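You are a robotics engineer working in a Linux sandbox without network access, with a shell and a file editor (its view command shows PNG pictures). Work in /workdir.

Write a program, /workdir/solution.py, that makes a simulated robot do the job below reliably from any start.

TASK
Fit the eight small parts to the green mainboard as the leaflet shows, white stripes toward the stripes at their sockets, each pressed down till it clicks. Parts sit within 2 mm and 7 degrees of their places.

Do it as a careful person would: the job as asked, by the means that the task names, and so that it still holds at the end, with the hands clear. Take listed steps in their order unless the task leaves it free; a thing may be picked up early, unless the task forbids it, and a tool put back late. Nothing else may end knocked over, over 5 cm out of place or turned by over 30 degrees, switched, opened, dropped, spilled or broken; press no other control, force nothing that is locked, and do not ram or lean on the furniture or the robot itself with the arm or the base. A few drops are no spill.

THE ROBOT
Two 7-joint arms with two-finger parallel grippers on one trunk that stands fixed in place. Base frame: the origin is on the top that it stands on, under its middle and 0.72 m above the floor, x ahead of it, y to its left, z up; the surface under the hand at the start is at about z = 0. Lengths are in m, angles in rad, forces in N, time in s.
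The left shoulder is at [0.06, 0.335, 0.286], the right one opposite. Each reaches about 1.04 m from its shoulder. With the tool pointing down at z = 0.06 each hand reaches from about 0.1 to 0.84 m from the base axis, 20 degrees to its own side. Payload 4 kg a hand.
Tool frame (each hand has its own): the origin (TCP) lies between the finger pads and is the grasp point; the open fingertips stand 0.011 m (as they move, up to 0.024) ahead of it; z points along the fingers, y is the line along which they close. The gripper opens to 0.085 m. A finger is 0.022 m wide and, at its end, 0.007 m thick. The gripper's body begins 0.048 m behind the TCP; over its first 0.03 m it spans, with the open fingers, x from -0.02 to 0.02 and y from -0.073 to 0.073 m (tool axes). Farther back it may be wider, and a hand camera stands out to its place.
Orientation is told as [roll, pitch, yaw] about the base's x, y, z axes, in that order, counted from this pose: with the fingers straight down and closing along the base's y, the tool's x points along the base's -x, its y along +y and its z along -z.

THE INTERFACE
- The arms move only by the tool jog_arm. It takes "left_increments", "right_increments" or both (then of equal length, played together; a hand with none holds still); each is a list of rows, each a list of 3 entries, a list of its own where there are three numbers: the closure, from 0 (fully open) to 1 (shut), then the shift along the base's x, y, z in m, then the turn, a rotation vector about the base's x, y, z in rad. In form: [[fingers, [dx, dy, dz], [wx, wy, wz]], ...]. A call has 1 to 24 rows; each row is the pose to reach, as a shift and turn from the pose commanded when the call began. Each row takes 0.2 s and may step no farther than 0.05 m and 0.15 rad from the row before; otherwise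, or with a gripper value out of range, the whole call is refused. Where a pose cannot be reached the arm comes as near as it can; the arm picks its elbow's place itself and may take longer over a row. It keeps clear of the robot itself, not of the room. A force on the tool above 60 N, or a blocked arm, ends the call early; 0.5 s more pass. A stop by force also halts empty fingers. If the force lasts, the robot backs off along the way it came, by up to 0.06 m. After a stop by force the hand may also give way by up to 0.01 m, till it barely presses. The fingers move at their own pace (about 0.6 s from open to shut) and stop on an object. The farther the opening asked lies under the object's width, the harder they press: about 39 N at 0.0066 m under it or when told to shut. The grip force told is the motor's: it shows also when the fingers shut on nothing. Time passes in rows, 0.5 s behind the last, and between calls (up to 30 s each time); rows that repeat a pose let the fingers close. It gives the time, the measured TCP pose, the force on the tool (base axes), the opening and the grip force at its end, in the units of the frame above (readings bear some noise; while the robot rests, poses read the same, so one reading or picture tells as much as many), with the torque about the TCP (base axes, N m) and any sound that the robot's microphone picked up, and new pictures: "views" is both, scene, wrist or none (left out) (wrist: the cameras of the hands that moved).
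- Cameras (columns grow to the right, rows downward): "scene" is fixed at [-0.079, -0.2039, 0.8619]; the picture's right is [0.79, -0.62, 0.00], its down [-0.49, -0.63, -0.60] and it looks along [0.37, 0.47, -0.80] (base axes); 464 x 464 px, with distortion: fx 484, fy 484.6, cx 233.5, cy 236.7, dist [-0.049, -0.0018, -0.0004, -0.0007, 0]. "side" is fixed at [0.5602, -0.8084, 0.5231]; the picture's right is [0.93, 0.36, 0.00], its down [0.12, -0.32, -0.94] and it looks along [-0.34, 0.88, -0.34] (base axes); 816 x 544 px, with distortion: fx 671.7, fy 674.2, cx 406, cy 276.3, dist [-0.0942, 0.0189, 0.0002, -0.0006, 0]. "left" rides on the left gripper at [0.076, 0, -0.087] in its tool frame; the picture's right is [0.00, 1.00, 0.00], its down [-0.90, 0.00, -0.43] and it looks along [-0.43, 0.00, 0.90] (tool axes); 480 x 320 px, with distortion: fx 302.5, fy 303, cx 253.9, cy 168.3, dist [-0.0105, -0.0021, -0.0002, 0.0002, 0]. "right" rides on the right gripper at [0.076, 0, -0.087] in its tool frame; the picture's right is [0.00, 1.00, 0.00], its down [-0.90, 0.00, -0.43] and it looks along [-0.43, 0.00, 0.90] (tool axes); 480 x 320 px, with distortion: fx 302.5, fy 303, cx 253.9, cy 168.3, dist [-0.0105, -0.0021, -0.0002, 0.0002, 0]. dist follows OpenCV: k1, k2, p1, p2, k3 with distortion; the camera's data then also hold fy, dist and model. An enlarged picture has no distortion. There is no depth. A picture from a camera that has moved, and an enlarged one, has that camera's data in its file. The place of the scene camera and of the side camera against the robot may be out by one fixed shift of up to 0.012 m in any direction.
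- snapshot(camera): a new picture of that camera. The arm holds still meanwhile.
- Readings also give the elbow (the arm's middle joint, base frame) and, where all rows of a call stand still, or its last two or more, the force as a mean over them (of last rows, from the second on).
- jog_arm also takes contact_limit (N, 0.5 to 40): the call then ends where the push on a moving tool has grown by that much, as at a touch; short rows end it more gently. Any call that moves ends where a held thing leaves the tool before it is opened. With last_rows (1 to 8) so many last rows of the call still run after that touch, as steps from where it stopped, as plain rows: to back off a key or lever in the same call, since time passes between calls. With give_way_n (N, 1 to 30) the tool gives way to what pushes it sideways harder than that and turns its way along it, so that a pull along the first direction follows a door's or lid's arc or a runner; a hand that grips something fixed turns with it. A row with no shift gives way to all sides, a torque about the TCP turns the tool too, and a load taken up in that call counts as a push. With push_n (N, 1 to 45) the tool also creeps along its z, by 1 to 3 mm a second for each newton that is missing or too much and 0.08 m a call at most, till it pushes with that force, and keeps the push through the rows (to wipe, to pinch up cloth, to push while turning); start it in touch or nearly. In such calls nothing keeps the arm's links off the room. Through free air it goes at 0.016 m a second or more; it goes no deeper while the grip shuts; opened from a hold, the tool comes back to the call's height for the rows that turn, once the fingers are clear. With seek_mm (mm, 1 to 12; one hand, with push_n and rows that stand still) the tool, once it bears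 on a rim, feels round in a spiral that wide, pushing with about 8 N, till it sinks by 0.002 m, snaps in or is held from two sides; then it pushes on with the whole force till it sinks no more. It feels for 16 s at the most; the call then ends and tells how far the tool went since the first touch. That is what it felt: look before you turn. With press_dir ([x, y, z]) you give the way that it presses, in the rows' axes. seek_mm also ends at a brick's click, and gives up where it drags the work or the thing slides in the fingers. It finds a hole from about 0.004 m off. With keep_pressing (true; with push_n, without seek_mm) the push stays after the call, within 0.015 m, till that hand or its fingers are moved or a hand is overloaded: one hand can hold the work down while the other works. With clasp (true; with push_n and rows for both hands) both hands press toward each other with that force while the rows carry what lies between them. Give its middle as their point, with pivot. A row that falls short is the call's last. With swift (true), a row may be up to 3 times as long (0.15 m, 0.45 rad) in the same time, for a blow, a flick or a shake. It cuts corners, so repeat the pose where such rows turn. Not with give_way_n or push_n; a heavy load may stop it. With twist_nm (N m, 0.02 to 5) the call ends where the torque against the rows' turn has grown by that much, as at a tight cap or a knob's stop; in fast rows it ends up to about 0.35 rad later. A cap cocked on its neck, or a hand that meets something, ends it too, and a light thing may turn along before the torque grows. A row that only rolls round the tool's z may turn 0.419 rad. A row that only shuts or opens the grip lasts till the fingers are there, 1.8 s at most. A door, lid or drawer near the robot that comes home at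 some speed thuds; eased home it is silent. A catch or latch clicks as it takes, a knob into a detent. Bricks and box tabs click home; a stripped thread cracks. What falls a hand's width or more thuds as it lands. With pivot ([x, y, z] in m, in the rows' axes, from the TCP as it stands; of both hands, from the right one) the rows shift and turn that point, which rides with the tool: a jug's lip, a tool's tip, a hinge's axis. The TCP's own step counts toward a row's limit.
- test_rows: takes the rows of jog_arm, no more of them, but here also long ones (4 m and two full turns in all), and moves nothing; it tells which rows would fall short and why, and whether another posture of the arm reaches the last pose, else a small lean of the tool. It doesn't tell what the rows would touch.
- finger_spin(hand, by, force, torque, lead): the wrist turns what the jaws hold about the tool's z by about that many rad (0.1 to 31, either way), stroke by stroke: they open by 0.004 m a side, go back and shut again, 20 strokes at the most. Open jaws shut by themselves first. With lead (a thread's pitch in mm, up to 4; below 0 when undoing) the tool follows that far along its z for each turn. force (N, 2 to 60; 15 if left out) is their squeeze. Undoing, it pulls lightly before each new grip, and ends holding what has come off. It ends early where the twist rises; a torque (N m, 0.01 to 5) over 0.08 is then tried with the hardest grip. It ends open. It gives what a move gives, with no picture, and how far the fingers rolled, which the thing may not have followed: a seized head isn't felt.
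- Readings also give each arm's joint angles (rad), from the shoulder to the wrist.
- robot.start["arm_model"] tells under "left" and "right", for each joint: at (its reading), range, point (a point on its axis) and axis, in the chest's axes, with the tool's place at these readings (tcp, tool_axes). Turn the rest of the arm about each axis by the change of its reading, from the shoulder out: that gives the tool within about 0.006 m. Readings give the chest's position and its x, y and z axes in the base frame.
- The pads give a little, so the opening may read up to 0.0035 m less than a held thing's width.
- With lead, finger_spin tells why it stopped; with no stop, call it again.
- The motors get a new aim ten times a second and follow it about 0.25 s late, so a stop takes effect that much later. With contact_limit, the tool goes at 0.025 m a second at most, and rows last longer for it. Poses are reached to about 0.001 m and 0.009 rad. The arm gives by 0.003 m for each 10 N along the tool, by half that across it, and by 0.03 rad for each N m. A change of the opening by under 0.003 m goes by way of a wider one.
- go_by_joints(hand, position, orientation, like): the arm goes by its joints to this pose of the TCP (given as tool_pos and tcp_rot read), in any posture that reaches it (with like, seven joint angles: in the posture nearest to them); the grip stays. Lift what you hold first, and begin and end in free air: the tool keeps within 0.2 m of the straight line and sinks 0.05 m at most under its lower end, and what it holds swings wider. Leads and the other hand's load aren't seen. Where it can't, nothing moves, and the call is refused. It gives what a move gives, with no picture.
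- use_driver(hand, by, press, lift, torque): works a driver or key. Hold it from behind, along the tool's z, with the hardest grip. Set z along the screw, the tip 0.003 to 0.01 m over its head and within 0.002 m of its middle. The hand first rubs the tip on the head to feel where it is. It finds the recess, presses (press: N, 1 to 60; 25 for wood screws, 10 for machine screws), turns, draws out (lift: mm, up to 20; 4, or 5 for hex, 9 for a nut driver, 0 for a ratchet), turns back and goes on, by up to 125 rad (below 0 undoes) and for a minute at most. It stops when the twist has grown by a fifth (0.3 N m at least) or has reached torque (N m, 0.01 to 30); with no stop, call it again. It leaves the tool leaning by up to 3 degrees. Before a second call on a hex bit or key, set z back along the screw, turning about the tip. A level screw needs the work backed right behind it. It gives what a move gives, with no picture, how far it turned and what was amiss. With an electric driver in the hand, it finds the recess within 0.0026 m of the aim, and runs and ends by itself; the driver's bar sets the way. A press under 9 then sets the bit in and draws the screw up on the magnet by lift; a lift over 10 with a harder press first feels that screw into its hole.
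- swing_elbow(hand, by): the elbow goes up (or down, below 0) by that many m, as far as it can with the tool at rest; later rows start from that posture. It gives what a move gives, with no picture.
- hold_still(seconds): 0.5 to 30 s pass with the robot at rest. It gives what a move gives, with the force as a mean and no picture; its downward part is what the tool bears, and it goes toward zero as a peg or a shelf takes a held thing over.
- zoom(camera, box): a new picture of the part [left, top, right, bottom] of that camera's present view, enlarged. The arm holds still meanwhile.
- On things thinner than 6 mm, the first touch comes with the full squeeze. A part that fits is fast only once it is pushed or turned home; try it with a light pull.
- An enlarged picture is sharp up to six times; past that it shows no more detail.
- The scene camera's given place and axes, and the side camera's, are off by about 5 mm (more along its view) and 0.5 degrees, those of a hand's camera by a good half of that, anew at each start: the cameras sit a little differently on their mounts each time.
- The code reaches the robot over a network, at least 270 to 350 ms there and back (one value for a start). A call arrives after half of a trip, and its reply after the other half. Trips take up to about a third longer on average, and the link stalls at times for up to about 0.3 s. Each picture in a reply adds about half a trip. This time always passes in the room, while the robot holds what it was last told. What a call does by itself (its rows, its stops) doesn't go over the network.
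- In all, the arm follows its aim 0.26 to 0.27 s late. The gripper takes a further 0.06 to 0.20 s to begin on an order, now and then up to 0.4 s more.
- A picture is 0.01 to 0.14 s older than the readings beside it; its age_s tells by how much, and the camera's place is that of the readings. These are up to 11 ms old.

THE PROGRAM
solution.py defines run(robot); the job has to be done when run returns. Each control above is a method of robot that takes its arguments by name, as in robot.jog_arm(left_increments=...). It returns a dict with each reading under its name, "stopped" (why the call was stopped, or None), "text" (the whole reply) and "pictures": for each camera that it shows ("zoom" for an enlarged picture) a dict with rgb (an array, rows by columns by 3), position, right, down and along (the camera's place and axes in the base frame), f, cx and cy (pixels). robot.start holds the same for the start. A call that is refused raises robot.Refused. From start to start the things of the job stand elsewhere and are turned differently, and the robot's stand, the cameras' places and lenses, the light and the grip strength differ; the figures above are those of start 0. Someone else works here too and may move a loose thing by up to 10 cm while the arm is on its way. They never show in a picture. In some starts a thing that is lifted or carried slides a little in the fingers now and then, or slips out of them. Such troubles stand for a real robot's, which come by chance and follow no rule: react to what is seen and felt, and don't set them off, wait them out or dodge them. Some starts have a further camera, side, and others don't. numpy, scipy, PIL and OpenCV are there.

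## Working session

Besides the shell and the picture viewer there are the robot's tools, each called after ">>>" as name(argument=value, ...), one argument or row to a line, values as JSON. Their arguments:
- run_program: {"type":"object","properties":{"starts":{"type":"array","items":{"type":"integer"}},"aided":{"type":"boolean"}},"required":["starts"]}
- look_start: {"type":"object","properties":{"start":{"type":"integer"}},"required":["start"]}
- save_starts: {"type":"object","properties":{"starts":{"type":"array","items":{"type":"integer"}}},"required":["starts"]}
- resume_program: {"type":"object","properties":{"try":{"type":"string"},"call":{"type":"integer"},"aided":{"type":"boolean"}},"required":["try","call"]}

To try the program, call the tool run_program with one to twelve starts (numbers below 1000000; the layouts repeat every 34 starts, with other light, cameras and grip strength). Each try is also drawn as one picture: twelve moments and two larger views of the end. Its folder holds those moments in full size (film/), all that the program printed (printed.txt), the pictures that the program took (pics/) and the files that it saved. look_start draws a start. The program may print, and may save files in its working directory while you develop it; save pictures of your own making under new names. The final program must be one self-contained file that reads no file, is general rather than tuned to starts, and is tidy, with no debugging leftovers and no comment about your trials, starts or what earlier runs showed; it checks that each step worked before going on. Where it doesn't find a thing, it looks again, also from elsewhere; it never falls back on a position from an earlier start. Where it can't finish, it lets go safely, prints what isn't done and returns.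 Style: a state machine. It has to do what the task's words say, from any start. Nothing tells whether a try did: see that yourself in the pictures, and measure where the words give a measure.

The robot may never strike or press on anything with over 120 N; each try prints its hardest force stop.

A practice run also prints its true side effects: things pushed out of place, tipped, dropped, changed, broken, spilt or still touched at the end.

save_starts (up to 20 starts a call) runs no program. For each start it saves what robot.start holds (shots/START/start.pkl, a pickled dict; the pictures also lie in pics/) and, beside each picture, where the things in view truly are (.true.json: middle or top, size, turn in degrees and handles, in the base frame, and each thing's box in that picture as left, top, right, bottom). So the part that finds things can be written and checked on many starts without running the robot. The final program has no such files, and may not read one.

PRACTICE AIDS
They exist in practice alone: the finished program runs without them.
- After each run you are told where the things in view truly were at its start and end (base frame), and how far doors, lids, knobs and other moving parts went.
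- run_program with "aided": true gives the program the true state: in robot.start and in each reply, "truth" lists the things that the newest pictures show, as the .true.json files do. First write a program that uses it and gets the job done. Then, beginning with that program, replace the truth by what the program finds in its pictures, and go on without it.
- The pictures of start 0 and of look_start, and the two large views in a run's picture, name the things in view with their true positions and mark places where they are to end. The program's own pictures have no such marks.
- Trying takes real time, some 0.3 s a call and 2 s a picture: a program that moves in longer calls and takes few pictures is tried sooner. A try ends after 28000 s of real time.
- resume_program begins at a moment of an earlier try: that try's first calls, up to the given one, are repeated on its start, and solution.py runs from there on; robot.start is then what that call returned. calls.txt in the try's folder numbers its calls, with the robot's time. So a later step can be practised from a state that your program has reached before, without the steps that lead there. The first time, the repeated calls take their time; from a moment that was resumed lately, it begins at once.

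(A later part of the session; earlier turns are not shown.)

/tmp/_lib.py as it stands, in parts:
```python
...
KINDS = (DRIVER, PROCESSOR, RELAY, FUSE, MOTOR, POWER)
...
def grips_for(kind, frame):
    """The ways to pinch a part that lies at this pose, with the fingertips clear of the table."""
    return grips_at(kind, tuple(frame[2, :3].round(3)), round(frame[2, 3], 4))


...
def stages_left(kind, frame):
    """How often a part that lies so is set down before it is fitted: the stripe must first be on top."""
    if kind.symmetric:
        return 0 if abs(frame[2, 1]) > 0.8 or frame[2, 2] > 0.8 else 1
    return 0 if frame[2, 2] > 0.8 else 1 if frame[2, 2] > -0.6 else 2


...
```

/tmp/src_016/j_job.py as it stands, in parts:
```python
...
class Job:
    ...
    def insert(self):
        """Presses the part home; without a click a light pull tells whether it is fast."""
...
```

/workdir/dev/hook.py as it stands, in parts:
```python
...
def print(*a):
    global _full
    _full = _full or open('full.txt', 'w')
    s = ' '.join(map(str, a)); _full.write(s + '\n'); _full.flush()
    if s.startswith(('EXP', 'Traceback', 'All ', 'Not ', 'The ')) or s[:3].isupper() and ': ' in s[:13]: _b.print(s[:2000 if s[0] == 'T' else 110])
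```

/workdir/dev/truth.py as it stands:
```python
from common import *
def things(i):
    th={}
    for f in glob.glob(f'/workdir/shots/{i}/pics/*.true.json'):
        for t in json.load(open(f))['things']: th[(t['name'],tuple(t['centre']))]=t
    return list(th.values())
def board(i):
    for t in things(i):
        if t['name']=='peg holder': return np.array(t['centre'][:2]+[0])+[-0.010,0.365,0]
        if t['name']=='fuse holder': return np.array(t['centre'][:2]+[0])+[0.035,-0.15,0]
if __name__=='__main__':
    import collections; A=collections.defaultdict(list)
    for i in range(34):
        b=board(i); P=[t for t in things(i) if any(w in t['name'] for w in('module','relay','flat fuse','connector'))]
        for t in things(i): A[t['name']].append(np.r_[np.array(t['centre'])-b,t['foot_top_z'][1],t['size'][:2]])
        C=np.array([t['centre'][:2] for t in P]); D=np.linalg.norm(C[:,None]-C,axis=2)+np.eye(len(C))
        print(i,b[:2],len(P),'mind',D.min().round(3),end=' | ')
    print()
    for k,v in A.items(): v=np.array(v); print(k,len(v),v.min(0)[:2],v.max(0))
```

```bash
cd /workdir && cat src/g_arm.py src/i_rig.py; cat dev/hook.py; cat dev/rec0.py; cat dev/show.py
```

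```text
# ---------------------------------------------------------------- arm model

SHOULDER = {"left": np.array([0.06, 0.33, 0.286]), "right": np.array([0.06, -0.33, 0.286])}
SENSE = {"left": np.array([-1, 1, 1, 1, 1, 1, 1]), "right": np.array([1, 1, -1, 1, -1, 1, -1])}
UPPER_ARM, FOREARM, HAND_LENGTH = 0.4208, 0.3144, 0.3095
JOINT_HIGH = np.array([3.054, 2.199, 3.054, 2.531, 3.054, 2.042, 3.054])
JOINT_LOW = np.array([-3.054, -2.199, -3.054, 0.25, -3.054, -2.042, -3.054])
SWIVELS = np.repeat([0.0, -0.3, 0.3, -0.6, 0.6, -0.95, 0.95], 2)
BRANCHES = np.resize([1, -1], len(SWIVELS))
HALF_TURN = np.diag([-1.0, -1.0, 1.0])
TOOL_DOWN = np.diag([-1.0, 1.0, -1.0])
NOMINAL_MOUNT = pose((0.076, 0, -0.087), turn(-0.4451 * Y) @ turn(math.pi / 2 * Z))
FULL_OPENING = 0.085


def about(axis, angles):
    """Rotation matrices about the x (0), y (1) or z (2) axis for an array of angles."""
    out = np.zeros(np.shape(angles) + (3, 3))
    first, second = (axis + 1) % 3, (axis + 2) % 3
    out[..., axis, axis] = 1
    out[..., first, first] = out[..., second, second] = np.cos(angles)
    out[..., second, first] = np.sin(angles)
    out[..., first, second] = -out[..., second, first]
    return out


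def poses(positions, rotations):
    out = np.zeros(np.broadcast_shapes(positions.shape[:-1], rotations.shape[:-2]) + (4, 4))
    out[..., :3, :3], out[..., :3, 3], out[..., 3, 3] = rotations, positions, 1
    return out


def forward(hand, joints):
    """Elbow, wrist and tool pose for joint angles (..., 7)."""
    q = np.moveaxis(joints * SENSE[hand], -1, 0)
    upper = about(2, q[0]) @ about(1, q[1])
    lower = upper @ about(2, q[2]) @ about(1, q[3])
    tool = lower @ about(2, q[4]) @ about(1, q[5]) @ about(2, q[6]) @ HALF_TURN
    elbow = SHOULDER[hand] + UPPER_ARM * upper[..., 2]
    wrist = elbow + FOREARM * lower[..., 2]
    return elbow, wrist, poses(wrist + HAND_LENGTH * tool[..., 2], tool)


def postures(hand, tools):
    """Joint angles (..., posture, 7) for tool poses, over all elbow swivels and wrist branches."""
    rotation = tools[..., None, :3, :3]
    span = tools[..., None, :3, 3] - HAND_LENGTH * rotation[..., 2] - SHOULDER[hand]
    length = np.linalg.norm(span, axis=-1, keepdims=True)
    along = span / length
    up = unit(Z - along[..., 2:] * along)
    foot = (length ** 2 + UPPER_ARM ** 2 - FOREARM ** 2) / (2 * length)
    outward = np.cos(SWIVELS)[:, None] * up + np.sin(SWIVELS)[:, None] * np.cross(along, up)
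    upper = unit(foot * along + np.sqrt(np.maximum(UPPER_ARM ** 2 - foot ** 2, 0)) * outward)
    lower = unit(span - UPPER_ARM * upper)
    ahead = np.where(np.sum(upper[..., :2] * along[..., :2], axis=-1) < 0, -1, 1)
    q1, q2 = np.arctan2(ahead * upper[..., 1], ahead * upper[..., 0]), ahead * np.arccos(upper[..., 2])
    frame = about(2, q1) @ about(1, q2)
    bent = np.einsum("...ij,...i->...j", frame, lower)
    q3, q4 = np.arctan2(bent[..., 1], bent[..., 0]), np.arccos(np.clip(bent[..., 2], -1, 1))
    rest = np.swapaxes(frame @ about(2, q3) @ about(1, q4), -1, -2) @ rotation @ HALF_TURN
    q5 = np.arctan2(BRANCHES * rest[..., 1, 2], BRANCHES * rest[..., 0, 2])
    q6 = BRANCHES * np.arccos(np.clip(rest[..., 2, 2], -1, 1))
    q7 = np.arctan2(BRANCHES * rest[..., 2, 1], -BRANCHES * rest[..., 2, 0])
    q4 = np.where(length[..., 0] < UPPER_ARM - FOREARM + 0.01, math.pi, q4)
    return np.stack([q1, q2, q3, q4, q5, q6, q7], -1) * SENSE[hand]


def joint_room(joints):
    return np.minimum(JOINT_HIGH - joints, joints - JOINT_LOW).min(-1)


def tip_reach(opening):
    """How far the fingertips stand ahead of the TCP; they swing forward as they shut."""
    return math.sqrt(0.0575 ** 2 - (opening / 2 - 0.0057) ** 2) - 0.0331


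@functools.lru_cache(maxsize=200)
def hand_balls(opening, spread=0.0):
    """Balls (x, y, z, radius) that cover the hand, with a margin that grows away from the tips.

    The fingers are covered from this opening to one that is wider by `spread`.
    """
    balls = [(0, 0, -78, 30), (0, 0, -115, 48), (81, 0, -98, 27), (52, 0, -112, 25), (-48, 0, -120, 34),
             (0, 0, -165, 54), (52, 24, -168, 36), (52, -24, -168, 36), (0, 0, -215, 54), (0, 0, -262, 56)]
    for width in {opening, opening + spread}:
        pad, tip = width / 2 / MM, tip_reach(width) / MM
        for side in (-1, 1):
            balls += [(x, side * (pad + out), tip - 2, 2) for x in (-9, 0, 9) for out in (2, 5)]
            balls += [(x, side * (pad + 6.7), tip - back, 6.7) for x in (-4.5, 4.5) for back in (14, 26)]
            balls += [(0, side * (pad + 14), tip - 46, 21), (0, side * (44 + pad / 4), -68, 25)]
    return np.array(balls) * MM


def load_balls(kind, held):
    """Balls that cover a part held at this pose in the tool frame."""
    low, high = kind.shape.bounds
    radius = kind.shape.size.min() / 4 + MM
    spans = [np.linspace(a + radius - MM, b - radius + MM, 2 + (b - a > 5 * radius)) for a, b in zip(low, high)]
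    centres = apply(held, list(itertools.product(*spans)))
    return np.column_stack([centres, np.full(len(centres), radius)])


def arm_balls(hand, elbow, wrist):
    """Centres (..., n, 3) and radii of balls along the upper arm and the forearm."""
    upper, lower = np.linspace(0.45, 1, 4)[:, None], np.linspace(0.2, 1, 5)[:, None]
    elbow, wrist = elbow[..., None, :], wrist[..., None, :]
    centres = np.concatenate([SHOULDER[hand] + upper * (elbow - SHOULDER[hand]), elbow + lower * (wrist - elbow)], -2)
    return centres, np.array([0.06, 0.06, 0.062, 0.072, 0.062, 0.058, 0.056, 0.056, 0.06])


def carried(tools, balls):
    """Centres (..., n, 3) of balls that ride with the tool."""
    return balls[:, :3] @ np.swapaxes(tools[..., :3, :3], -1, -2) + tools[..., None, :3, 3]


# ---------------------------------------------------------------- clearance


def block(frame, low, high, rounding=0.0):
    """An obstacle: the box from low to high in a frame, grown by `rounding`."""
    low, high = np.array(low, float), np.array(high, float)
    return inverse(frame @ pose((low + high) / 2)), (high - low) / 2, rounding


def capsule(start, end, radius):
    line = np.subtract(end, start)
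    rotation = Rotation.align_vectors([line], [Z])[0].as_matrix()
    return block(pose(start, rotation), (0, 0, 0), (0, 0, np.linalg.norm(line)), radius)


def gap(centres, radii, blocks):
    """Least distance from a set of balls (..., n, 3) to any of the blocks."""
    flat = np.ascontiguousarray(centres.reshape(-1, 3).T)
    nearest = np.full(flat.shape[1], 1.0)
    low, high = flat.min(1), flat.max(1)
    middle, reach = (low + high) / 2, np.linalg.norm(high - low) / 2 + 0.15
    for frame, half, rounding in blocks:
        if np.linalg.norm(np.maximum(np.abs(apply(frame, middle)) - half, 0)) < reach + rounding:
            beyond = np.abs(frame[:3, :3] @ flat + frame[:3, 3:]) - half[:, None]
            outside = np.maximum(beyond, 0)
            distance = np.sqrt(np.einsum("cn,cn->n", outside, outside)) + np.minimum(beyond.max(0), 0)
            nearest = np.minimum(nearest, distance - rounding)
    return (nearest.reshape(centres.shape[:-1]) - radii).min(-1)


def own_gap(hand, elbow, centres, radii):
    """Least distance from the hand's balls to its own upper arm."""
    line = (elbow - SHOULDER[hand])[..., None, :]
    offset = centres - SHOULDER[hand]
    share = np.clip(np.sum(offset * line, axis=-1, keepdims=True) / UPPER_ARM ** 2, 0, 1)
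    return (np.linalg.norm(offset - share * line, axis=-1) - radii - 0.052).min(-1)


def robot_blocks():
    """The table top, the parts of the robot that never move, and a wall that keeps the arms before its mast."""
    blocks = [block(pose(), (-3, -3, -1), (3, 3, 0)), capsule((0, 0, 0), (0, 0, 0.045), 0.054),
              block(pose(), (-0.1, -0.03, 0.08), (0.068, 0.03, 0.116), 0.003),
              capsule((0, 0, 0.12), (-0.16, 0, 0.9), 0.03), capsule((-0.1, -0.05, 0.97), (-0.1, 0.05, 0.97), 0.1),
              block(pose(), (-1, -0.005, 0), (-0.13, 0.005, 1))]
    for shoulder in SHOULDER.values():
        blocks += [capsule(shoulder * (1, 1, 0), shoulder, 0.048), capsule(shoulder - 0.03 * Z, shoulder, 0.066)]
    return blocks


ROBOT_BLOCKS = robot_blocks()

# The hands stay near the board: behind it, to its left and to its right stand other things.
BEYOND_WORK_SPACE = (((-2, 0.425, 0), (2, 1, 2)), ((-1.5, -2, 0), (-0.455, 0.02, 2)),
                     ((0.3, -0.08, 0), (0.45, 0.1, 0.04)), ((0.44, -0.15, 0), (1, 0.2, 0.14)),
                     ((0.31, 0.215, 0), (1, 0.43, 0.14)), ((0.31, 0.28, 0), (1, 0.43, 0.275)))


def arm_blocks(hand, joints):
    elbow, wrist, tool = forward(hand, joints)
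    return [capsule(SHOULDER[hand], elbow, 0.07), capsule(elbow, wrist, 0.065),
            capsule(wrist, apply(tool, -0.15 * Z), 0.06), block(tool, (-0.06, -0.07, -0.19), (0.09, 0.07, 0.02), 0.01)]


# ---------------------------------------------------------------- the robot

GIVE = 0.00025      # m for each N on the tool


class Setback(Exception):
    """A step did not work."""


class Refusal(Setback):
    """The robot would not make a move."""


def finger_shape(opening):
    """The fingers as the hand's camera sees them; they leave the edges of a held part free."""
    pad, tip = opening / 2 / MM, tip_reach(opening) / MM
    boxes = []
    for side in (-1, 1):
        boxes += [box("hand", 0, side * (pad + 4.5), 22, 7, tip - 40, tip - 0.5),
                  box("hand", 0, side * (pad + 10), 18, 9, tip - 40, tip - 3),
                  box("hand", 0, side * (pad + 22), 36, 42, -70, tip - 34)]
    return Shape(boxes, 100)


class Rig:
    """The robot's controls and cameras in terms of poses."""

    def __init__(self, robot):
        self.robot, self.reading = robot, robot.start
        self.aim = {hand: self.tool(hand) for hand in HANDS}
        self.closure = dict.fromkeys(HANDS, 0.0)
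        self.clicked = False
        self.pictures = dict(robot.start["pictures"])
        self.fixed_cameras = [name for name in ("scene", "side") if name in self.pictures]
        self.mount = dict.fromkeys(HANDS, NOMINAL_MOUNT)
        self.mount.update({name: told_camera(self.pictures[name]) for name in self.fixed_cameras})

    def tool(self, hand):
        rotation = Rotation.from_euler("xyz", self.reading[f"{hand}_tcp_rot"]).as_matrix()
        return pose(self.reading[f"{hand}_tool_pos"], rotation @ TOOL_DOWN)

    def joints(self, hand):
        return np.array(self.reading[f"{hand}_joint angles"], float)

    def opening(self, hand):
        return float(np.clip(self.reading[f"{hand}_gripper_width"], 0, FULL_OPENING))

    def force(self, hand):
        return np.array(self.reading[f"{hand}_wrist_force"], float)

    def command(self, control, hand, target, /, **arguments):
        """Makes a call that moves a hand to the target; returns why it stopped early, or None."""
        try:
            self.reading = control(**arguments)
        except self.robot.Refused as refusal:
            raise Refusal(f"a move was refused: {refusal}") from refusal
        stopped = self.reading["stopped"]
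        self.clicked |= any(word in str(self.reading.get("heard")) for word in ("snap", "click"))
        distance, angle = apart(self.tool(hand), target)
        self.aim[hand] = self.tool(hand) if stopped or distance > 0.006 or angle > 0.06 else target
        return stopped

    def jog(self, hand, waypoints, pace=0.02, **options):
        """Moves along straight lines through the poses, by at most `pace` a row."""
        origin = last = self.aim[hand]
        rows = []
        for target in waypoints:
            step = np.r_[target[:3, 3] - last[:3, 3], turn_vector(target @ inverse(last))]
            count = math.ceil(max(np.linalg.norm(step[:3]) / pace, np.linalg.norm(step[3:]) / 0.1, 1))
            count = min(count, 24 // len(waypoints))
            for share in np.arange(1, count + 1) / count:
                frame = nudged(last, share * step, last[:3, 3])
                rows.append([self.closure[hand], (frame[:3, 3] - origin[:3, 3]).tolist(),
                             turn_vector(frame @ inverse(origin)).tolist()])
            last = target
        return self.command(self.robot.jog_arm, hand, last, **{f"{hand}_increments": rows}, **options)

    def set_opening(self, hand, opening):
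        self.closure[hand] = float(np.clip(1 - opening / FULL_OPENING, 0, 1))
        self.jog(hand, [self.aim[hand]] * 3)

    def settle(self, hand, target, tolerance):
        """Corrects what is left between the measured pose and the target."""
        for gain in (0.8, 0.6, 0.5):
            tool = self.tool(hand)
            distance, angle = apart(tool, target)
            if distance < tolerance and angle < 0.02:
                return
            step = gain * np.r_[target[:3, 3] - tool[:3, 3], turn_vector(target @ inverse(tool))]
            if self.jog(hand, [nudged(self.aim[hand], step, self.aim[hand][:3, 3])], contact_limit=6):
                return

    def press_down(self, hand, force, seek_mm):
        """Feels for a hole, presses into it and takes the push off again."""
        self.clicked = False
        self.jog(hand, [self.aim[hand]] * 3, push_n=force, seek_mm=seek_mm, press_dir=[0, 0, -1])
        if not self.reading["stopped"]:
            self.aim[hand] = shifted(self.tool(hand), -GIVE * self.force(hand))
            self.jog(hand, [self.tool(hand)])

    def go_to(self, hand, joints, halvings=2):
        """Goes by the joints to a posture; a step that is refused is made in smaller ones."""
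        tool = forward(hand, joints)[2]
        angles = Rotation.from_matrix(tool[:3, :3] @ TOOL_DOWN).as_euler("xyz")
        try:
            stopped = self.command(self.robot.go_by_joints, hand, tool, hand=hand, position=tool[:3, 3].tolist(),
                                   orientation=angles.tolist(), like=joints.tolist())
        except Refusal:
            if halvings:
                self.go_to(hand, (self.joints(hand) + joints) / 2, halvings - 1)
                return self.go_to(hand, joints, halvings - 1)
            stopped = self.jog(hand, [tool])
            if not alike(self.tool(hand), tool, 0.01, 0.08):
                raise
        if stopped:
            raise Setback(f"a move was stopped: {stopped}")

    def follow(self, hand, path):
        """Goes through the postures, in steps that keep the tool near its line."""
        for goal in path:
            start = self.joints(hand)
            count = math.ceil(max(swing(start, goal) / 1.1, abs(goal[6] - start[6]) / 2.8, 1))
            for joints in np.linspace(start, goal, count + 1)[1:]:
                self.go_to(hand, joints)

    def view(self, camera, picture=None):
        """A picture of the camera as it stands now; by default its last whole one."""
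        picture = picture or self.pictures[camera]
        if camera not in HANDS:
            return View(picture, self.mount[camera])
        tool = self.tool(camera)
        return View(picture, tool @ self.mount[camera], [(finger_shape(self.opening(camera)), tool)])

    def snapshot(self, camera):
        self.pictures[camera] = self.robot.snapshot(camera=camera)["pictures"][camera]
        return self.view(camera)

    def zoom(self, camera, point, radius):
        """An enlarged picture that shows at least this radius about a point."""
        whole = self.view(camera)
        share = np.clip(2 * radius / whole.pixel_size(point) / whole.size.min(), 1 / 6, 1)
        half = share * whole.size / 2
        centre = np.clip(whole.project(point), half, whole.size - half)
        frame = np.rint(np.r_[centre - half, centre + half]).astype(int).tolist()
        return self.view(camera, self.robot.zoom(camera=camera, box=frame)["pictures"]["zoom"])




# ======== development hooks (not part of the final program)
import pickle as _pickle, time as _time, traceback as _tb
np.set_printoptions(precision=4, suppress=True, linewidth=200)
_LOG = []
def _fmt(F):
    return f"{(F[:3,3]*1000).round(1)} yaw {math.degrees(math.atan2(F[1,0],F[0,0])):.1f} tilt {math.degrees(math.acos(np.clip(F[2,2],-1,1))):.1f}"
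def _keep(tag, view, **kw):
    _LOG.append(dict(tag=tag, pic=view.pic, frame=view.frame, hand=view.hand, **kw)); return len(_LOG)-1
_vi = View.__init__
def _view_init(self, picture, frame=None, cover=()):
    _vi(self, picture, frame, cover); self.pic = picture; self.hand = [(s.low[0,1], f) for s, f in cover]
View.__init__ = _view_init
def _wrap(name, show):
    f = globals()[name]
    def w(*a, **k):
        t = _time.process_time(); r = f(*a, **k); print(f"    {name} [{_time.process_time()-t:.1f}s]", show(r, *a, **k)); return r
    globals()[name] = w
_wrap('locate_part', lambda r, v, kind, place, grounds, o, toppled: f"#{_keep('part', v, kind=kind.name, place=place, grounds=grounds, fit=r[0])} {kind.name} at {(place*1000).round()} {grounds} -> c {(apply(r[0], kind.shape.centre)*1000).round(1) if r[0] is not None else None} {_fmt(r[0])[-24:] if r[0] is not None else ''} a {r[1]:.2f}")
_wrap('locate_held', lambda r, v, kind, tool, held, o: f"#{_keep('held', v, kind=kind.name, tool=tool, prior=held, fit=tool@r[0])} d {((apply(r[0],kind.shape.centre)-apply(held,kind.shape.centre))*1000).round(2)} rot {(turn_vector(r[0]@inverse(held))).round(3)} a {r[1]:.2f} | c {(apply(tool@r[0],kind.shape.centre)*1000).round(1)} {_fmt(tool@r[0])[-22:]} prior c {(apply(tool@held,kind.shape.centre)*1000).round(1)}")
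_wrap('refit_board', lambda r, v, *a: f"#{_keep('board', v, fit=r[0])} {_fmt(r[0])} a {r[1]:.2f}")
_wrap('locate_board', lambda r, v: f"{_fmt(r[0]) if r[0] is not None else None} a {r[1]:.2f}")
_wrap('locate_leaflet', lambda r, vs, b: f"{(apply(r[0], LEAFLET.centre)*1000).round() if r[0] is not None else None} {_fmt(r[0]) if r[0] is not None else None} a {r[1]:.2f}")
_wrap('spots', lambda r, v, b, bodies, sc: f"#{_keep('spots', v, board=b, leaflet=sc[0][1])} {len(r)}")
_wrap('calibrate_mount', lambda r, s, b: f"mount {((inverse(NOMINAL_MOUNT)@r[0])[:3,3]*1000).round(1)} {(turn_vector(inverse(NOMINAL_MOUNT)@r[0])*1000).round(1)} board {_fmt(r[1])} scatter {r[2].round(1)}")
def _plan(m, *a):
    if m is None: return None
    ti = lambda F: round(math.degrees(math.acos(np.clip(-(F@m.grip.tool)[2,2],-1,1))))
    return f"{m.part.kind.name} {m.hand} socket {m.socket} cost {m.cost:.1f} {m.grip.family} tilt {ti(m.part.frame)}/{ti(m.goal)} tip {(apply(m.grip.tool, tip_reach(m.grip.width)*Z)*1000).round(1)} goal {_fmt(m.goal)}"
_wrap('plan_transfer', _plan)
_cmd = Rig.command
def _command(self, control, hand, target, /, **k):
    try: s = _cmd(self, control, hand, target, **k)
    except Refusal as e:
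        print('      REFUSED', hand, self.joints(hand).round(3).tolist(), np.round(k.get('like', 0), 3).tolist(), self.joints(other_hand(hand)).round(3).tolist(), e); raise
    r = self.reading; self.calls = getattr(self, 'calls', 0) + 1
    o = {a: b for a, b in k.items() if a in ('contact_limit', 'push_n', 'seek_mm')}
    err = (self.tool(hand)[:3,3]-target[:3,3])*1000
    if s or 'push_n' in k or r.get('heard') or np.linalg.norm(err) > 2.5 or _VERBOSE or ('like' in k and np.abs(self.joints(hand)-k['like']).max() > 0.15):
        print(f"      t{r['clock']} {'joints' if 'like' in k else 'jog'} {o} err {err.round(1)} rot {apart(self.tool(hand),target)[1]:.3f} F {r[hand+'_wrist_force']} w {r[hand+'_gripper_width']} {r.get('heard') or ''} {r.get(f'the {hand} tool went since the first touch') or ''} {(s or '')[:90]}", (self.joints(hand)-k['like']).round(2) if 'like' in k else '')
    return s
Rig.command = _command
_VERBOSE = _TRUTH = False
def _state(name):
    f = getattr(Job, name)
    def w(self):
        print(f"{name.upper()} t{self.rig.reading['clock']} cpu{_time.process_time():.0f}"); return f(self)
    setattr(Job, name, w)
for _s in State:
    if _s is not State.DONE: _state(_s.name.lower())
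_is = Job.is_seated
def _is_seated(self, socket):
    global fit_edges
    f = fit_edges
    def w(views, shape, frame, *a, **k):
        r = f(views, shape, frame, *a, **k); D = inverse(frame)@r[0]
        print(f"    seated? #{_keep('seated', views[0], kind=SOCKETS[socket][0].name, fit=r[0], seat=frame)} {(D[:3,3]*1000).round(1)} {turn_vector(D).round(3)} a {r[1]:.2f}"); return r
    fit_edges = w
    try: return _is(self, socket)
    finally: fit_edges = f
Job.is_seated = _is_seated
class _Spy:
    def __init__(self, robot): self._r = robot
    def __getattr__(self, n): return getattr(self._r, n)
    def zoom(self, **k):
        r = self._r.zoom(**k)
        T = [t for t in r.get('truth') or [] if any(w in t['name'] for w in ('module', 'relay', 'fuse', 'connector'))]
        p = r['pictures']['zoom']; ray = np.array(p['along'])+np.array(p['right'])*(240-p['cx'])/p['f']+np.array(p['down'])*(160-p['cy'])/p['f']
        if k['camera'] in HANDS and _TRUTH:
            q = self._r.hold_still(seconds=0.5) if not T else r
            T = [t for t in q.get('truth') or [] if any(w in t['name'] for w in ('module', 'relay', 'fuse', 'connector'))]
            T.sort(key=lambda t: -unit(np.array(t['centre'])-p['position'])@ray)
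            if T: print('      truth', [(t['name'][:9], t['centre'], t['yaw'], t['tilt']) for t in T[:1]])
        return r
def run(robot):
    job = Job(_Spy(robot))
    try: job.run()
    except Exception: print(_tb.format_exc())
    _pickle.dump(dict(log=_LOG, board=job.bench.board, mount=job.rig.mount, leaflet=job.bench.leaflet), open('log.pkl', 'wb'))
import builtins as _b
_full = None
def print(*a):
    global _full
    _full = _full or open('full.txt', 'w')
    s = ' '.join(map(str, a)); _full.write(s + '\n'); _full.flush()
    if s.startswith(('EXP', 'Traceback', 'All ', 'Not ', 'The ')) or s[:3].isupper() and ': ' in s[:13]: _b.print(s[:2000 if s[0] == 'T' else 110])
from plan0 import *
def case(seed):
    R=np.random.default_rng(seed); i=int(R.integers(34)); B=world(i); S=start(i); Q={h:np.array(S[h+'_joint angles']) for h in HANDS}
    for h in HANDS: B.parking[h]=parking_posture(h,B.standing_blocks(),B.board,Q[h]); Q[h]=B.parking[h]
    while True:
        s=int(R.integers(8)); k=SOCKETS[s][0]
        if any(p.kind is k for p in B.loose): break
    if k is DRIVER: s=2
    P=[p for p in B.loose if p.kind is k]; P=P[int(R.integers(len(P)))]
    B.seated=set(range(s)); B.loose=[p for p in B.loose if p.kind is HOLDER or KINDS.index(p.kind)>KINDS.index(k)]
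    mode='drop' if R.random()<0.6 else 'move'
    while True:
        if mode=='move':
            a=R.uniform(0,6.283); F=turned(shifted(P.frame,R.uniform(.04,.1)*np.array([np.cos(a),np.sin(a),0])),k,R.normal(0,.1))
        else:
            c=P.centre+R.uniform(0,1)**2*(B.seat(s)[:3,3]-P.centre)+R.normal(0,.03,3); rest=k.rests[int(R.integers(len(k.rests)))]
            if k is FUSE and R.random()<.9: rest=k.rests[0]
            F=pose(c*(1,1,0),turn(R.uniform(0,6.283)*Z))@rest
        L=load_balls(k,F); pts=apply(F,k.shape.corners)
        if gap(pts,0,B.standing_blocks()[1:]+B.low_blocks())>0.001 and gap(L[:,:3],L[:,3],B.standing_blocks()[1:]+B.low_blocks())>-0.001: break
    P=Part(k,F); B.loose.append(P); return i,B,Q,P,s,mode
if __name__=='__main__':
  for seed in range(int(sys.argv[1]),int(sys.argv[2])):
    i,B,Q,P,s,mode=case(seed); t=time.time(); out=f'{seed} L{i} {mode} {P.kind.name[:3]} {(P.centre[:2]*1000).round()} up{P.frame[2,:3].round(1)}'; ok=False
    for n in range(7):
        m=plan_transfer(B,[P],[s],{h:(Q[h],0) for h in HANDS},[])
        if m is None: break
        out+=f" {m.hand[0]}{'~' if not m.grip.width else 'F' if m.socket is not None else 'S'+str(stages_left(P.kind,m.goal))}={m.cost:.0f}"
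        if m.socket is not None: ok=True; break
        P.frame=m.goal
    print('ok  ' if ok else 'FAIL',out,f'{time.time()-t:.0f}s',flush=True)
from common import *
g=load('a','b','c','d','e','f','g','h','i'); globals().update({k:v for k,v in g.items() if k[0]!='_'})
KN={k.name:k for k in KINDS+(HOLDER,)}
def log(run):
    n,_,s=str(run).partition('.')
    return pickle.load(open(glob.glob(f'/workdir/runs/{int(n):03d}_start{s or "*"}/log.pkl')[0],'rb'))
def mkview(e):
    cover=[(finger_shape(max(0,2*(-y-0.008))),f) for y,f in e['hand']]
    return View(e['pic'],e['frame'],cover)
if __name__=='__main__':
    ims=[]; run=None
    for a in sys.argv[1:]:
        if ':' in a: run,a=a.split(':'); L=log(run)['log']
        raw=a.endswith('r'); e=L[int(a.rstrip('r'))]; v=mkview(e)
        if e.get('fit') is None or raw: im=np.clip(np.float32(e['pic']['rgb'])*130/np.median(v.rgb.max(-1)),0,255).astype('u1')
        else: im=overlay(g,v,KN[e['kind']].shape if 'kind' in e else BOARD,e['fit'])
        if im.shape[0]>320: s=min(480/im.shape[1],320/im.shape[0]); im=cv2.resize(im,None,fx=s,fy=s,interpolation=cv2.INTER_AREA)
        cv2.putText(im,f'{run}:{a}',(4,14),0,.5,(255,255,0),1); ims.append(im)
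    if os.path.exists('/workdir/view/a.png'): os.remove('/workdir/view/a.png')
    sheet(ims,3)
```

```bash
cd /workdir && ls runs | tail -20; ls runs/016_start55; grep -n -v "^      " runs/016_start55/full.txt | cut -c1-210 | head -150
```

```text
014_start22
014_start28
015_start12
015_start19
015_start20
015_start24
015_start3
015_start31
016_start40
016_start41
016_start42
016_start44
016_start45
016_start47
016_start48
016_start49
016_start51
016_start55
016_start59
016_start60
calls.txt
film
film.png
full.txt
log.pkl
pics
printed.txt
solution.py
1:FIND_BOARD t0.0 cpu2
2:    locate_board [6.1s] [211.1  49.9   2.7] yaw -89.6 tilt 0.0 a 0.77
3:    refit_board [0.8s] #0 [210.6  50.1   5. ] yaw -89.6 tilt 0.2 a 0.72
4:PARK t0.0 cpu8
5:    locate_leaflet [5.8s] [462. 142. 133.] [393.2 137.9   1.6] yaw -86.5 tilt 62.5 a 0.34
6:    locate_leaflet [6.6s] [462. 142. 133.] [393.1 137.9   1.8] yaw -86.5 tilt 62.5 a 0.32
7:CALIBRATE t23.8 cpu21
8:    refit_board [5.1s] #1 [203.7  58.9   1.4] yaw -90.1 tilt 0.3 a 0.64
9:    refit_board [1.0s] #2 [206.7  51.   -0.7] yaw -90.2 tilt 0.6 a 0.56
10:    refit_board [1.0s] #3 [209.4  56.8  -0.4] yaw -90.3 tilt 0.8 a 0.49
11:    refit_board [1.1s] #4 [202.2  54.2   2.6] yaw -90.0 tilt 0.4 a 0.50
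12:    calibrate_mount [0.2s] mount [-1.   3.3  2. ] [-1.5  0.6  4.9] board [205.2  55.1  -0.1] yaw -90.4 tilt 0.2 scatter [0.5 1.7 1.8 1.2]
13:    refit_board [2.7s] #5 [210.9  50.    4.3] yaw -89.6 tilt 0.3 a 0.74
14:    refit_board [2.8s] #6 [210.5  56.9   2.4] yaw -89.7 tilt 0.2 a 0.53
15:    locate_leaflet [4.7s] [455. 147. 132.] [386.4 142.6   0.1] yaw -86.4 tilt 62.6 a 0.30
16:SURVEY t77.2 cpu41
17:    spots [0.5s] #7 31
18:    locate_part [0.7s] #8 flat fuse at [327.  68.  12.] [0.0] -> c [331.   64.3   2.1] 1.7] yaw 163.5 tilt 87.1 a 0.70
19:    locate_part [2.3s] #9 driver module at [ 212. -139.   12.] [0.0] -> c [ 213.7 -136.4   11.5] -0. ] yaw 102.3 tilt 0.0 a 0.66
20:    locate_part [1.7s] #10 driver module at [109.  94.  12.] [0.0] -> c [111.5  91.7  11.5]  -0. ] yaw 37.4 tilt 0.0 a 0.57
21:    locate_part [1.0s] #11 fuse holder at [172. 205.  12.] [0.0] -> c [171.2 205.5   6.5]   0. ] yaw 89.6 tilt 0.0 a 0.69
22:    locate_part [1.1s] #12 power connector at [ 334. -102.   12.] [0.0] -> c [ 337.1 -107.4   10.5] 0. ] yaw -144.5 tilt 0.0 a 0.65
23:    locate_part [1.1s] #13 relay at [218. 227.  12.] [0.0] -> c [214.7 236.5  16.5]  0. ] yaw 140.8 tilt 0.0 a 0.45
24:    locate_part [1.5s] #14 motor connector at [ 210. -111.   12.] [0.0] -> c [ 211.5 -103.7   10.5] 0. ] yaw -176.7 tilt 0.0 a 0.62
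25:    locate_part [1.8s] #15 processor module at [269. 269.  12.] [0.0] -> c None  a 0.00
26:    spots [0.7s] #16 21
27:    locate_part [2.4s] #17 processor module at [259. 285.  12.] [0.0] -> c [257.8 282.6  10. ] 0. ] yaw -175.0 tilt 0.0 a 0.57
28:    spots [0.6s] #18 15
29:    locate_part [0.8s] #19 motor connector at [ 211. -104.   11.] [0.0] -> c [ 212.  -103.4   10.5] 0. ] yaw -176.7 tilt 0.0 a 0.61
30:    spots [0.7s] #20 35
31:    spots [0.6s] #21 34
32:    spots [0.5s] #22 25
33:    spots [0.5s] #23 19
34:    spots [0.7s] #24 1
35:    spots [0.6s] #25 22
37:    spots [0.5s] #26 3
38:    spots [0.6s] #27 6
39:    spots [0.5s] #28 21
41:    spots [0.6s] #29 54
42:    spots [0.6s] #30 63
43:CHOOSE t193.8 cpu70
44:    plan_transfer [9.2s] driver module right socket 1 cost 0.5 (0, 0, 1) tilt 0/0 tip [ 0.   1.2 11.7] goal [231.3  72.9  19.5] yaw -90.4 tilt 0.2
45:REACH t193.8 cpu79
46:    locate_part [1.4s] #31 driver module at [112.  92.  12.] [0.0] -> c [111.2  90.8  11.5]  -0. ] yaw 37.4 tilt 0.0 a 0.65
47:    spots [0.4s] #32 16
48:GRASP t220.0 cpu82
49:LIFT t230.8 cpu82
50:    locate_held [0.1s] #33 d [ 0.02 -0.38 -0.07] rot [-0.003  0.001  0.005] a 0.57 | c [110.2  91.1  88.9] 7.4] yaw 37.2 tilt 0.3 prior c [110.5  91.3  88.8]
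51:CARRY t234.9 cpu82
52:ALIGN t242.4 cpu82
53:    locate_held [0.1s] #34 d [ 0.09  0.03 -0.24] rot [ 0.001 -0.011 -0.002] a 0.61 | c [231.3  72.1  44.1] .5] yaw -90.0 tilt 0.6 prior c [231.2  72.2  43.8]
54:INSERT t247.6 cpu82
56:RELEASE t251.5 cpu82
57:CHECK t255.4 cpu82
58:    seated? #35 [-0.3  0.1  0. ] [ 0.005 -0.    -0.003] a 0.66
59:CHOOSE t255.4 cpu82
60:    plan_transfer [3.0s] driver module right socket 2 cost 1.2 (0, 20, -1) tilt 20/20 tip [ 0.   5.  17.4] goal [231.   34.9  19.5] yaw -90.4 tilt 0.2
61:REACH t255.4 cpu85
62:    locate_part [1.5s] #36 driver module at [ 214. -136.   12.] [0.0] -> c [ 214.7 -136.2   11.5] -0. ] yaw 102.4 tilt 0.0 a 0.69
63:    spots [0.7s] #37 13
64:GRASP t264.2 cpu88
65:LIFT t275.2 cpu88
66:LIFT: the driver module has left its place in the fingers
67:RECOVER t279.5 cpu88
68:CHOOSE t281.4 cpu88
69:SURVEY t281.4 cpu88
70:    spots [0.5s] #38 7
71:    locate_part [4.9s] #39 driver module at [ 246. -129.   12.] [0.0] -> c [ 242.7 -129.9    9.5] 4.1] yaw 99.3 tilt 113.3 a 0.60
72:    spots [0.5s] #40 10
73:    spots [0.5s] #41 13
74:    spots [0.5s] #42 4
75:    spots [0.5s] #43 24
76:    locate_part [1.5s] #44 driver module at [175.  -7.  12.] [0.018000000000000002, 0.026] -> c None  a 0.00
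77:    spots [0.5s] #45 18
78:    spots [0.5s] #46 6
79:    spots [0.7s] #47 26
80:    spots [0.8s] #48 21
81:    spots [0.5s] #49 22
82:    spots [0.5s] #50 11
83:    spots [0.5s] #51 1
84:    spots [0.6s] #52 4
87:    spots [0.6s] #53 53
88:    spots [0.6s] #54 60
89:CHOOSE t372.1 cpu114
90:    plan_transfer [7.0s] driver module right socket None cost 0.8 (270, (0.3, 0)) tilt 17/17 tip [ 0.9 11.8  2. ] goal [ 252.2 -166.3   14.1] yaw 99.3 tilt 113.3
91:REACH t372.1 cpu121
92:    locate_part [7.5s] #55 driver module at [ 243. -130.   10.] [0.0] -> c [ 242.3 -130.2    9.5] 4.1] yaw 99.2 tilt 113.3 a 0.58
93:    spots [0.6s] #56 6
94:SLIDE t392.5 cpu130
97:SURVEY t414.4 cpu130
98:    spots [0.7s] #57 6
99:    locate_part [6.4s] #58 driver module at [ 246. -129.   12.] [0.0] -> c [ 242.4 -130.6    9.5] 4.1] yaw 99.1 tilt 113.3 a 0.51
100:    spots [0.6s] #59 12
101:    spots [0.5s] #60 4
102:    spots [0.6s] #61 14
103:    spots [0.6s] #62 21
104:    locate_part [2.4s] #63 driver module at [175.  -7.  12.] [0.018000000000000002, 0.026] -> c None  a 0.00
105:    spots [0.7s] #64 13
106:    spots [0.6s] #65 23
107:    spots [0.7s] #66 25
108:    spots [0.7s] #67 35
109:    spots [0.7s] #68 20
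110:    spots [0.7s] #69 28
111:    spots [0.7s] #70 1
112:    spots [0.5s] #71 6
114:    spots [0.6s] #72 51
115:    spots [0.7s] #73 60
116:CHOOSE t503.4 cpu163
117:    plan_transfer [7.1s] driver module right socket None cost 0.8 (270, (0.3, 0)) tilt 17/17 tip [ 0.9 11.8  2. ] goal [ 251.9 -167.    14.1] yaw 99.1 tilt 113.3
118:REACH t503.4 cpu170
119:    locate_part [9.0s] #74 driver module at [ 242. -131.   10.] [0.0] -> c [ 242.  -130.7    9.5] 4.1] yaw 99.0 tilt 113.3 a 0.58
120:    spots [0.8s] #75 6
121:SLIDE t524.5 cpu181
124:SURVEY t548.3 cpu181
125:    spots [0.6s] #76 4
126:    locate_part [6.2s] #77 driver module at [ 242. -131.   12.] [0.0] -> c [ 240.1 -132.2    9.5] 4.1] yaw 97.6 tilt 113.3 a 0.52
127:    spots [0.5s] #78 13
128:    spots [0.8s] #79 4
129:    spots [0.9s] #80 14
130:    spots [0.7s] #81 23
131:    locate_part [2.2s] #82 driver module at [175.  -7.  12.] [0.018000000000000002, 0.026] -> c None  a 0.00
132:    spots [0.7s] #83 18
133:    spots [0.5s] #84 6
134:    spots [0.8s] #85 26
135:    spots [0.7s] #86 19
136:    spots [0.7s] #87 20
137:    spots [0.7s] #88 12
138:    spots [0.7s] #89 1
139:    spots [0.6s] #90 4
141:    spots [0.6s] #91 53
142:    spots [0.7s] #92 60
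143:CHOOSE t639.5 cpu214
144:    plan_transfer [7.2s] driver module right socket None cost 0.8 (285, (0.3, 0)) tilt 17/17 tip [-0.7 11.8  1.9] goal [ 236.5 -172.9   14.1] yaw 97.6 tilt 113.3
145:REACH t639.5 cpu221
146:    locate_part [8.5s] #93 driver module at [ 240. -132.   10.] [0.0] -> c [ 239.7 -132.3    9.5] 4.1] yaw 97.3 tilt 113.3 a 0.59
147:    spots [0.6s] #94 6
148:SLIDE t660.6 cpu231
151:SURVEY t683.6 cpu231
152:    spots [0.7s] #95 6
153:    locate_part [7.1s] #96 driver module at [ 248. -145.   12.] [0.0] -> c [ 242.7 -146.8    7.6]  8.1] yaw 26.2 tilt 92.9 a 0.42
154:    spots [0.5s] #97 14
155:    spots [0.7s] #98 3
156:    spots [0.5s] #99 14
157:    spots [0.6s] #100 23
158:    spots [0.7s] #101 40
159:    locate_part [2.3s] #102 driver module at [175.  -7.  12.] [0.018000000000000002, 0.026] -> c None  a 0.00
160:    spots [0.7s] #103 33
161:    spots [0.8s] #104 24
162:    spots [0.7s] #105 38
163:    spots [0.7s] #106 23
```

```bash
cd /workdir && cat dev/plan0.py; cat dev/common.py | head -60; python3 - <<'E'
import sys; sys.path.insert(0,'dev')
from plan0 import *
for k in KINDS:
    print(k.name, (k.middle*1000).round(1))
    for r in k.rests: print('   up', r[2,:3].round(2), 'tilt', round(math.degrees(math.acos(np.clip(r[2,2],-1,1)))), 'stages', stages_left(k,r), 'ngrips', len(grips_for(k,r)))
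E
```

```text
from truth import *
g=load('a','b','c','d','e','f','g','h'); globals().update({k:v for k,v in g.items() if k[0]!='_' and k not in('board',)})
NAME={'driver module':DRIVER,'processor module':PROCESSOR,'plug-in relay':RELAY,'flat fuse':FUSE,'motor connector':MOTOR,'power connector':POWER}
def true_frame(t):
    k=NAME[t['name']]; R=turn(Z*np.radians(t['yaw']))@turn(X*np.radians(t['tilt']))
    p=np.array(t['centre'])-R@k.shape.centre; p[2]=-(k.shape.corners@R[2]).min(); return pose(p,R)
def start(i): return pickle.load(open(f'/workdir/shots/{i}/start.pkl','rb'))
def world(i):
    B=Bench(); b=board(i); B.board=pose(b,turn(-Z*np.pi/2)); B.loose.append(Part(HOLDER,B.board@pose((-.15,-.035,0))))
    B.leaflet=B.board@pose((0,0.29-0.0965,0))@LEAN
    if i==4: B.leaflet=pose((0.57,0.363,0),turn(Z*np.radians(-95)))@pose((0,-0.0965,0))@LEAN
    for t in things(i):
        if t['name'] in NAME: B.loose.append(Part(NAME[t['name']],true_frame(t)))
        if t['name']=='mainboard leaflet': B.leaflet=pose(t['centre'][:2]+[0],turn(Z*np.radians(t['yaw'])))@pose((0,-0.0965,0))@LEAN
    return B
if __name__=='__main__':
  for i in map(int,sys.argv[1:]):
    B=world(i); t0=time.time(); out=f'{i} {B.board[:2,3]}:'; S=start(i); Q={h:np.array(S[h+'_joint angles']) for h in HANDS}
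    def go(h,q,balls,tall=None):
        global out
        r=route(h,Q[h],q,balls,tall or B.tall_blocks(h),B.low_blocks()); Q[h]=q; out+='!R!' if r is None else '' if len(r)==1 else f'r{len(r)}'
    for h in HANDS:
        B.parking[h]=parking_posture(h,B.standing_blocks(),B.board,Q[h]); go(h,B.parking[h],hand_balls(.085),B.standing_blocks()+arm_blocks(other_hand(h),Q[other_hand(h)]))
    out+=str([len(viewpoints(h,B.board[:3,3]+.02*Z,(.22,.3),B.tall_blocks(h))[0]) for h in HANDS]); cur=None
    for n in range(14):
        todo=[s for s in range(8) if s not in B.seated and any(p.kind is SOCKETS[s][0] for p in B.loose)]
        if not todo: break
        k=SOCKETS[todo[0]][0]; socks=[s for s in todo if SOCKETS[s][0] is k]
        m=plan_transfer(B,[p for p in B.loose if p.kind is k],socks,{h:(Q[h],OTHER_HAND_COST*(h!=cur)) for h in HANDS},[])
        if m is None: out+=f' !!!{k.name}{[p.centre[:2] for p in B.loose if p.kind is k]}'; B.loose=[p for p in B.loose if p.kind is not k]; continue
        p=m.part; ti=lambda F:round(np.degrees(np.arccos(-(F@m.grip.tool)[2,2])))
        out+=f" {k.name[:3]}:{m.hand[0]}{'xyz'[m.grip.family[0]]}{ti(p.frame)}/{ti(m.goal)}={m.cost:.1f}{'S' if m.socket is None else ''}"
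        if cur and cur!=m.hand: go(cur,B.parking[cur],hand_balls(.03))
        cur=m.hand; go(cur,m.joints,hand_balls(.03))
        c,j=visit_costs(cur,k,[m.grip],m.goal,B.tall_blocks(cur),B.low_blocks(p),TIGHT); go(cur,j[0,np.argmin(c[0]+.2*swing(j[0],Q[cur]))],np.vstack([hand_balls(m.grip.width),load_balls(k,inverse(m.grip.tool))]))
        if m.socket is None: p.frame=m.goal
        else: B.loose.remove(p); B.seated.add(m.socket)
    print(out,f'{time.time()-t0:.0f}s',flush=True)
import glob, pickle, sys, os, time, json
def load(*names):
    src=''.join(open(f).read() for f in sorted(glob.glob('/workdir/src/*.py')) if not names or os.path.basename(f)[0] in names)
    open('/tmp/_lib.py','w').write(src)
    g={}; exec(compile(src,'/tmp/_lib.py','exec'),g); return g
import numpy as np, cv2
np.set_printoptions(precision=3,suppress=True,linewidth=170)
def overlay(g,view,shape,frame,others=(),sc=1,img=None,gain=None):
    if img is None:
        gain=gain or 130/np.median(view.rgb.max(-1))
        img=cv2.resize(np.clip(view.rgb*gain,0,255).astype('u1'),None,fx=sc,fy=sc,interpolation=cv2.INTER_CUBIC)
    o=g['Outline'](view,shape,frame,others)
    px=(view.project(g['apply'](frame,o.points))+0.5)*sc-0.5
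    for p,c in zip(px,o.contrast.any(1)):
        cv2.circle(img,(int(round(p[0]*16)),int(round(p[1]*16))),10,(0,255,255) if c else (255,0,255),-1,cv2.LINE_AA,4)
    return img
def sheet(ims,cols,path='/workdir/view/a.png'):
    h=max(i.shape[0] for i in ims); w=max(i.shape[1] for i in ims); rows=(len(ims)+cols-1)//cols
    M=np.zeros((rows*h,cols*w,3),np.uint8)
    for k,i in enumerate(ims): M[k//cols*h:k//cols*h+i.shape[0],k%cols*w:k%cols*w+i.shape[1]]=i
    cv2.imwrite(path,M[...,::-1])
driver module [-0.   0.9 12.4]
   up [0. 0. 1.] tilt 0 stages 0 ngrips 2774
   up [-1.    0.   -0.05] tilt 93 stages 1 ngrips 832
   up [ 1.    0.   -0.05] tilt 93 stages 1 ngrips 870
   up [-0.   -0.98 -0.18] tilt 100 stages 1 ngrips 1480
   up [ 0.    0.92 -0.4 ] tilt 113 stages 1 ngrips 1380
   up [-0.  0. -1.] tilt 180 stages 2 ngrips 2670
processor module [ 0.   0.2 11.1]
   up [0. 0. 1.] tilt 0 stages 0 ngrips 2550
   up [0.   0.95 0.32] tilt 71 stages 1 ngrips 1718
   up [-0.   -0.95  0.32] tilt 71 stages 1 ngrips 1784
   up [-0.   -1.   -0.08] tilt 95 stages 1 ngrips 1630
   up [-0.99  0.   -0.1 ] tilt 96 stages 1 ngrips 1198
   up [ 0.99  0.   -0.1 ] tilt 96 stages 1 ngrips 1222
   up [-0.  0. -1.] tilt 180 stages 2 ngrips 2506
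relay [-0.  -0.  20.3]
   up [0. 0. 1.] tilt 0 stages 0 ngrips 4056
   up [1. 0. 0.] tilt 90 stages 1 ngrips 2702
   up [0. 1. 0.] tilt 90 stages 1 ngrips 3038
   up [-0. -1.  0.] tilt 90 stages 1 ngrips 2320
   up [-1.  0.  0.] tilt 90 stages 1 ngrips 2458
   up [-0. -0. -1.] tilt 180 stages 2 ngrips 3542
flat fuse [ 0.   0.  12.6]
   up [0.   1.   0.05] tilt 87 stages 0 ngrips 176
   up [-1.    0.    0.03] tilt 88 stages 1 ngrips 1332
   up [1.   0.   0.03] tilt 88 stages 1 ngrips 1316
   up [0. 0. 1.] tilt 0 stages 0 ngrips 3104
   up [-0.  0. -1.] tilt 180 stages 1 ngrips 1868
   up [-0.   -1.    0.05] tilt 87 stages 0 ngrips 182
motor connector [ 0.   0.1 11.7]
   up [0. 0. 1.] tilt 0 stages 0 ngrips 3440
   up [-0. -1.  0.] tilt 90 stages 1 ngrips 2008
   up [1. 0. 0.] tilt 90 stages 1 ngrips 3246
   up [-1.  0.  0.] tilt 90 stages 1 ngrips 3246
   up [0. 1. 0.] tilt 90 stages 1 ngrips 2106
   up [-0.   -0.01 -1.  ] tilt 180 stages 2 ngrips 2754
power connector [-0.   0.1 11.8]
   up [0. 0. 1.] tilt 0 stages 0 ngrips 3388
   up [-0. -1.  0.] tilt 90 stages 1 ngrips 1944
   up [1. 0. 0.] tilt 90 stages 1 ngrips 2460
   up [-1.  0.  0.] tilt 90 stages 1 ngrips 2352
   up [0. 1. 0.] tilt 90 stages 1 ngrips 2010
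   up [-0.   -0.01 -1.  ] tilt 180 stages 2 ngrips 2702
```

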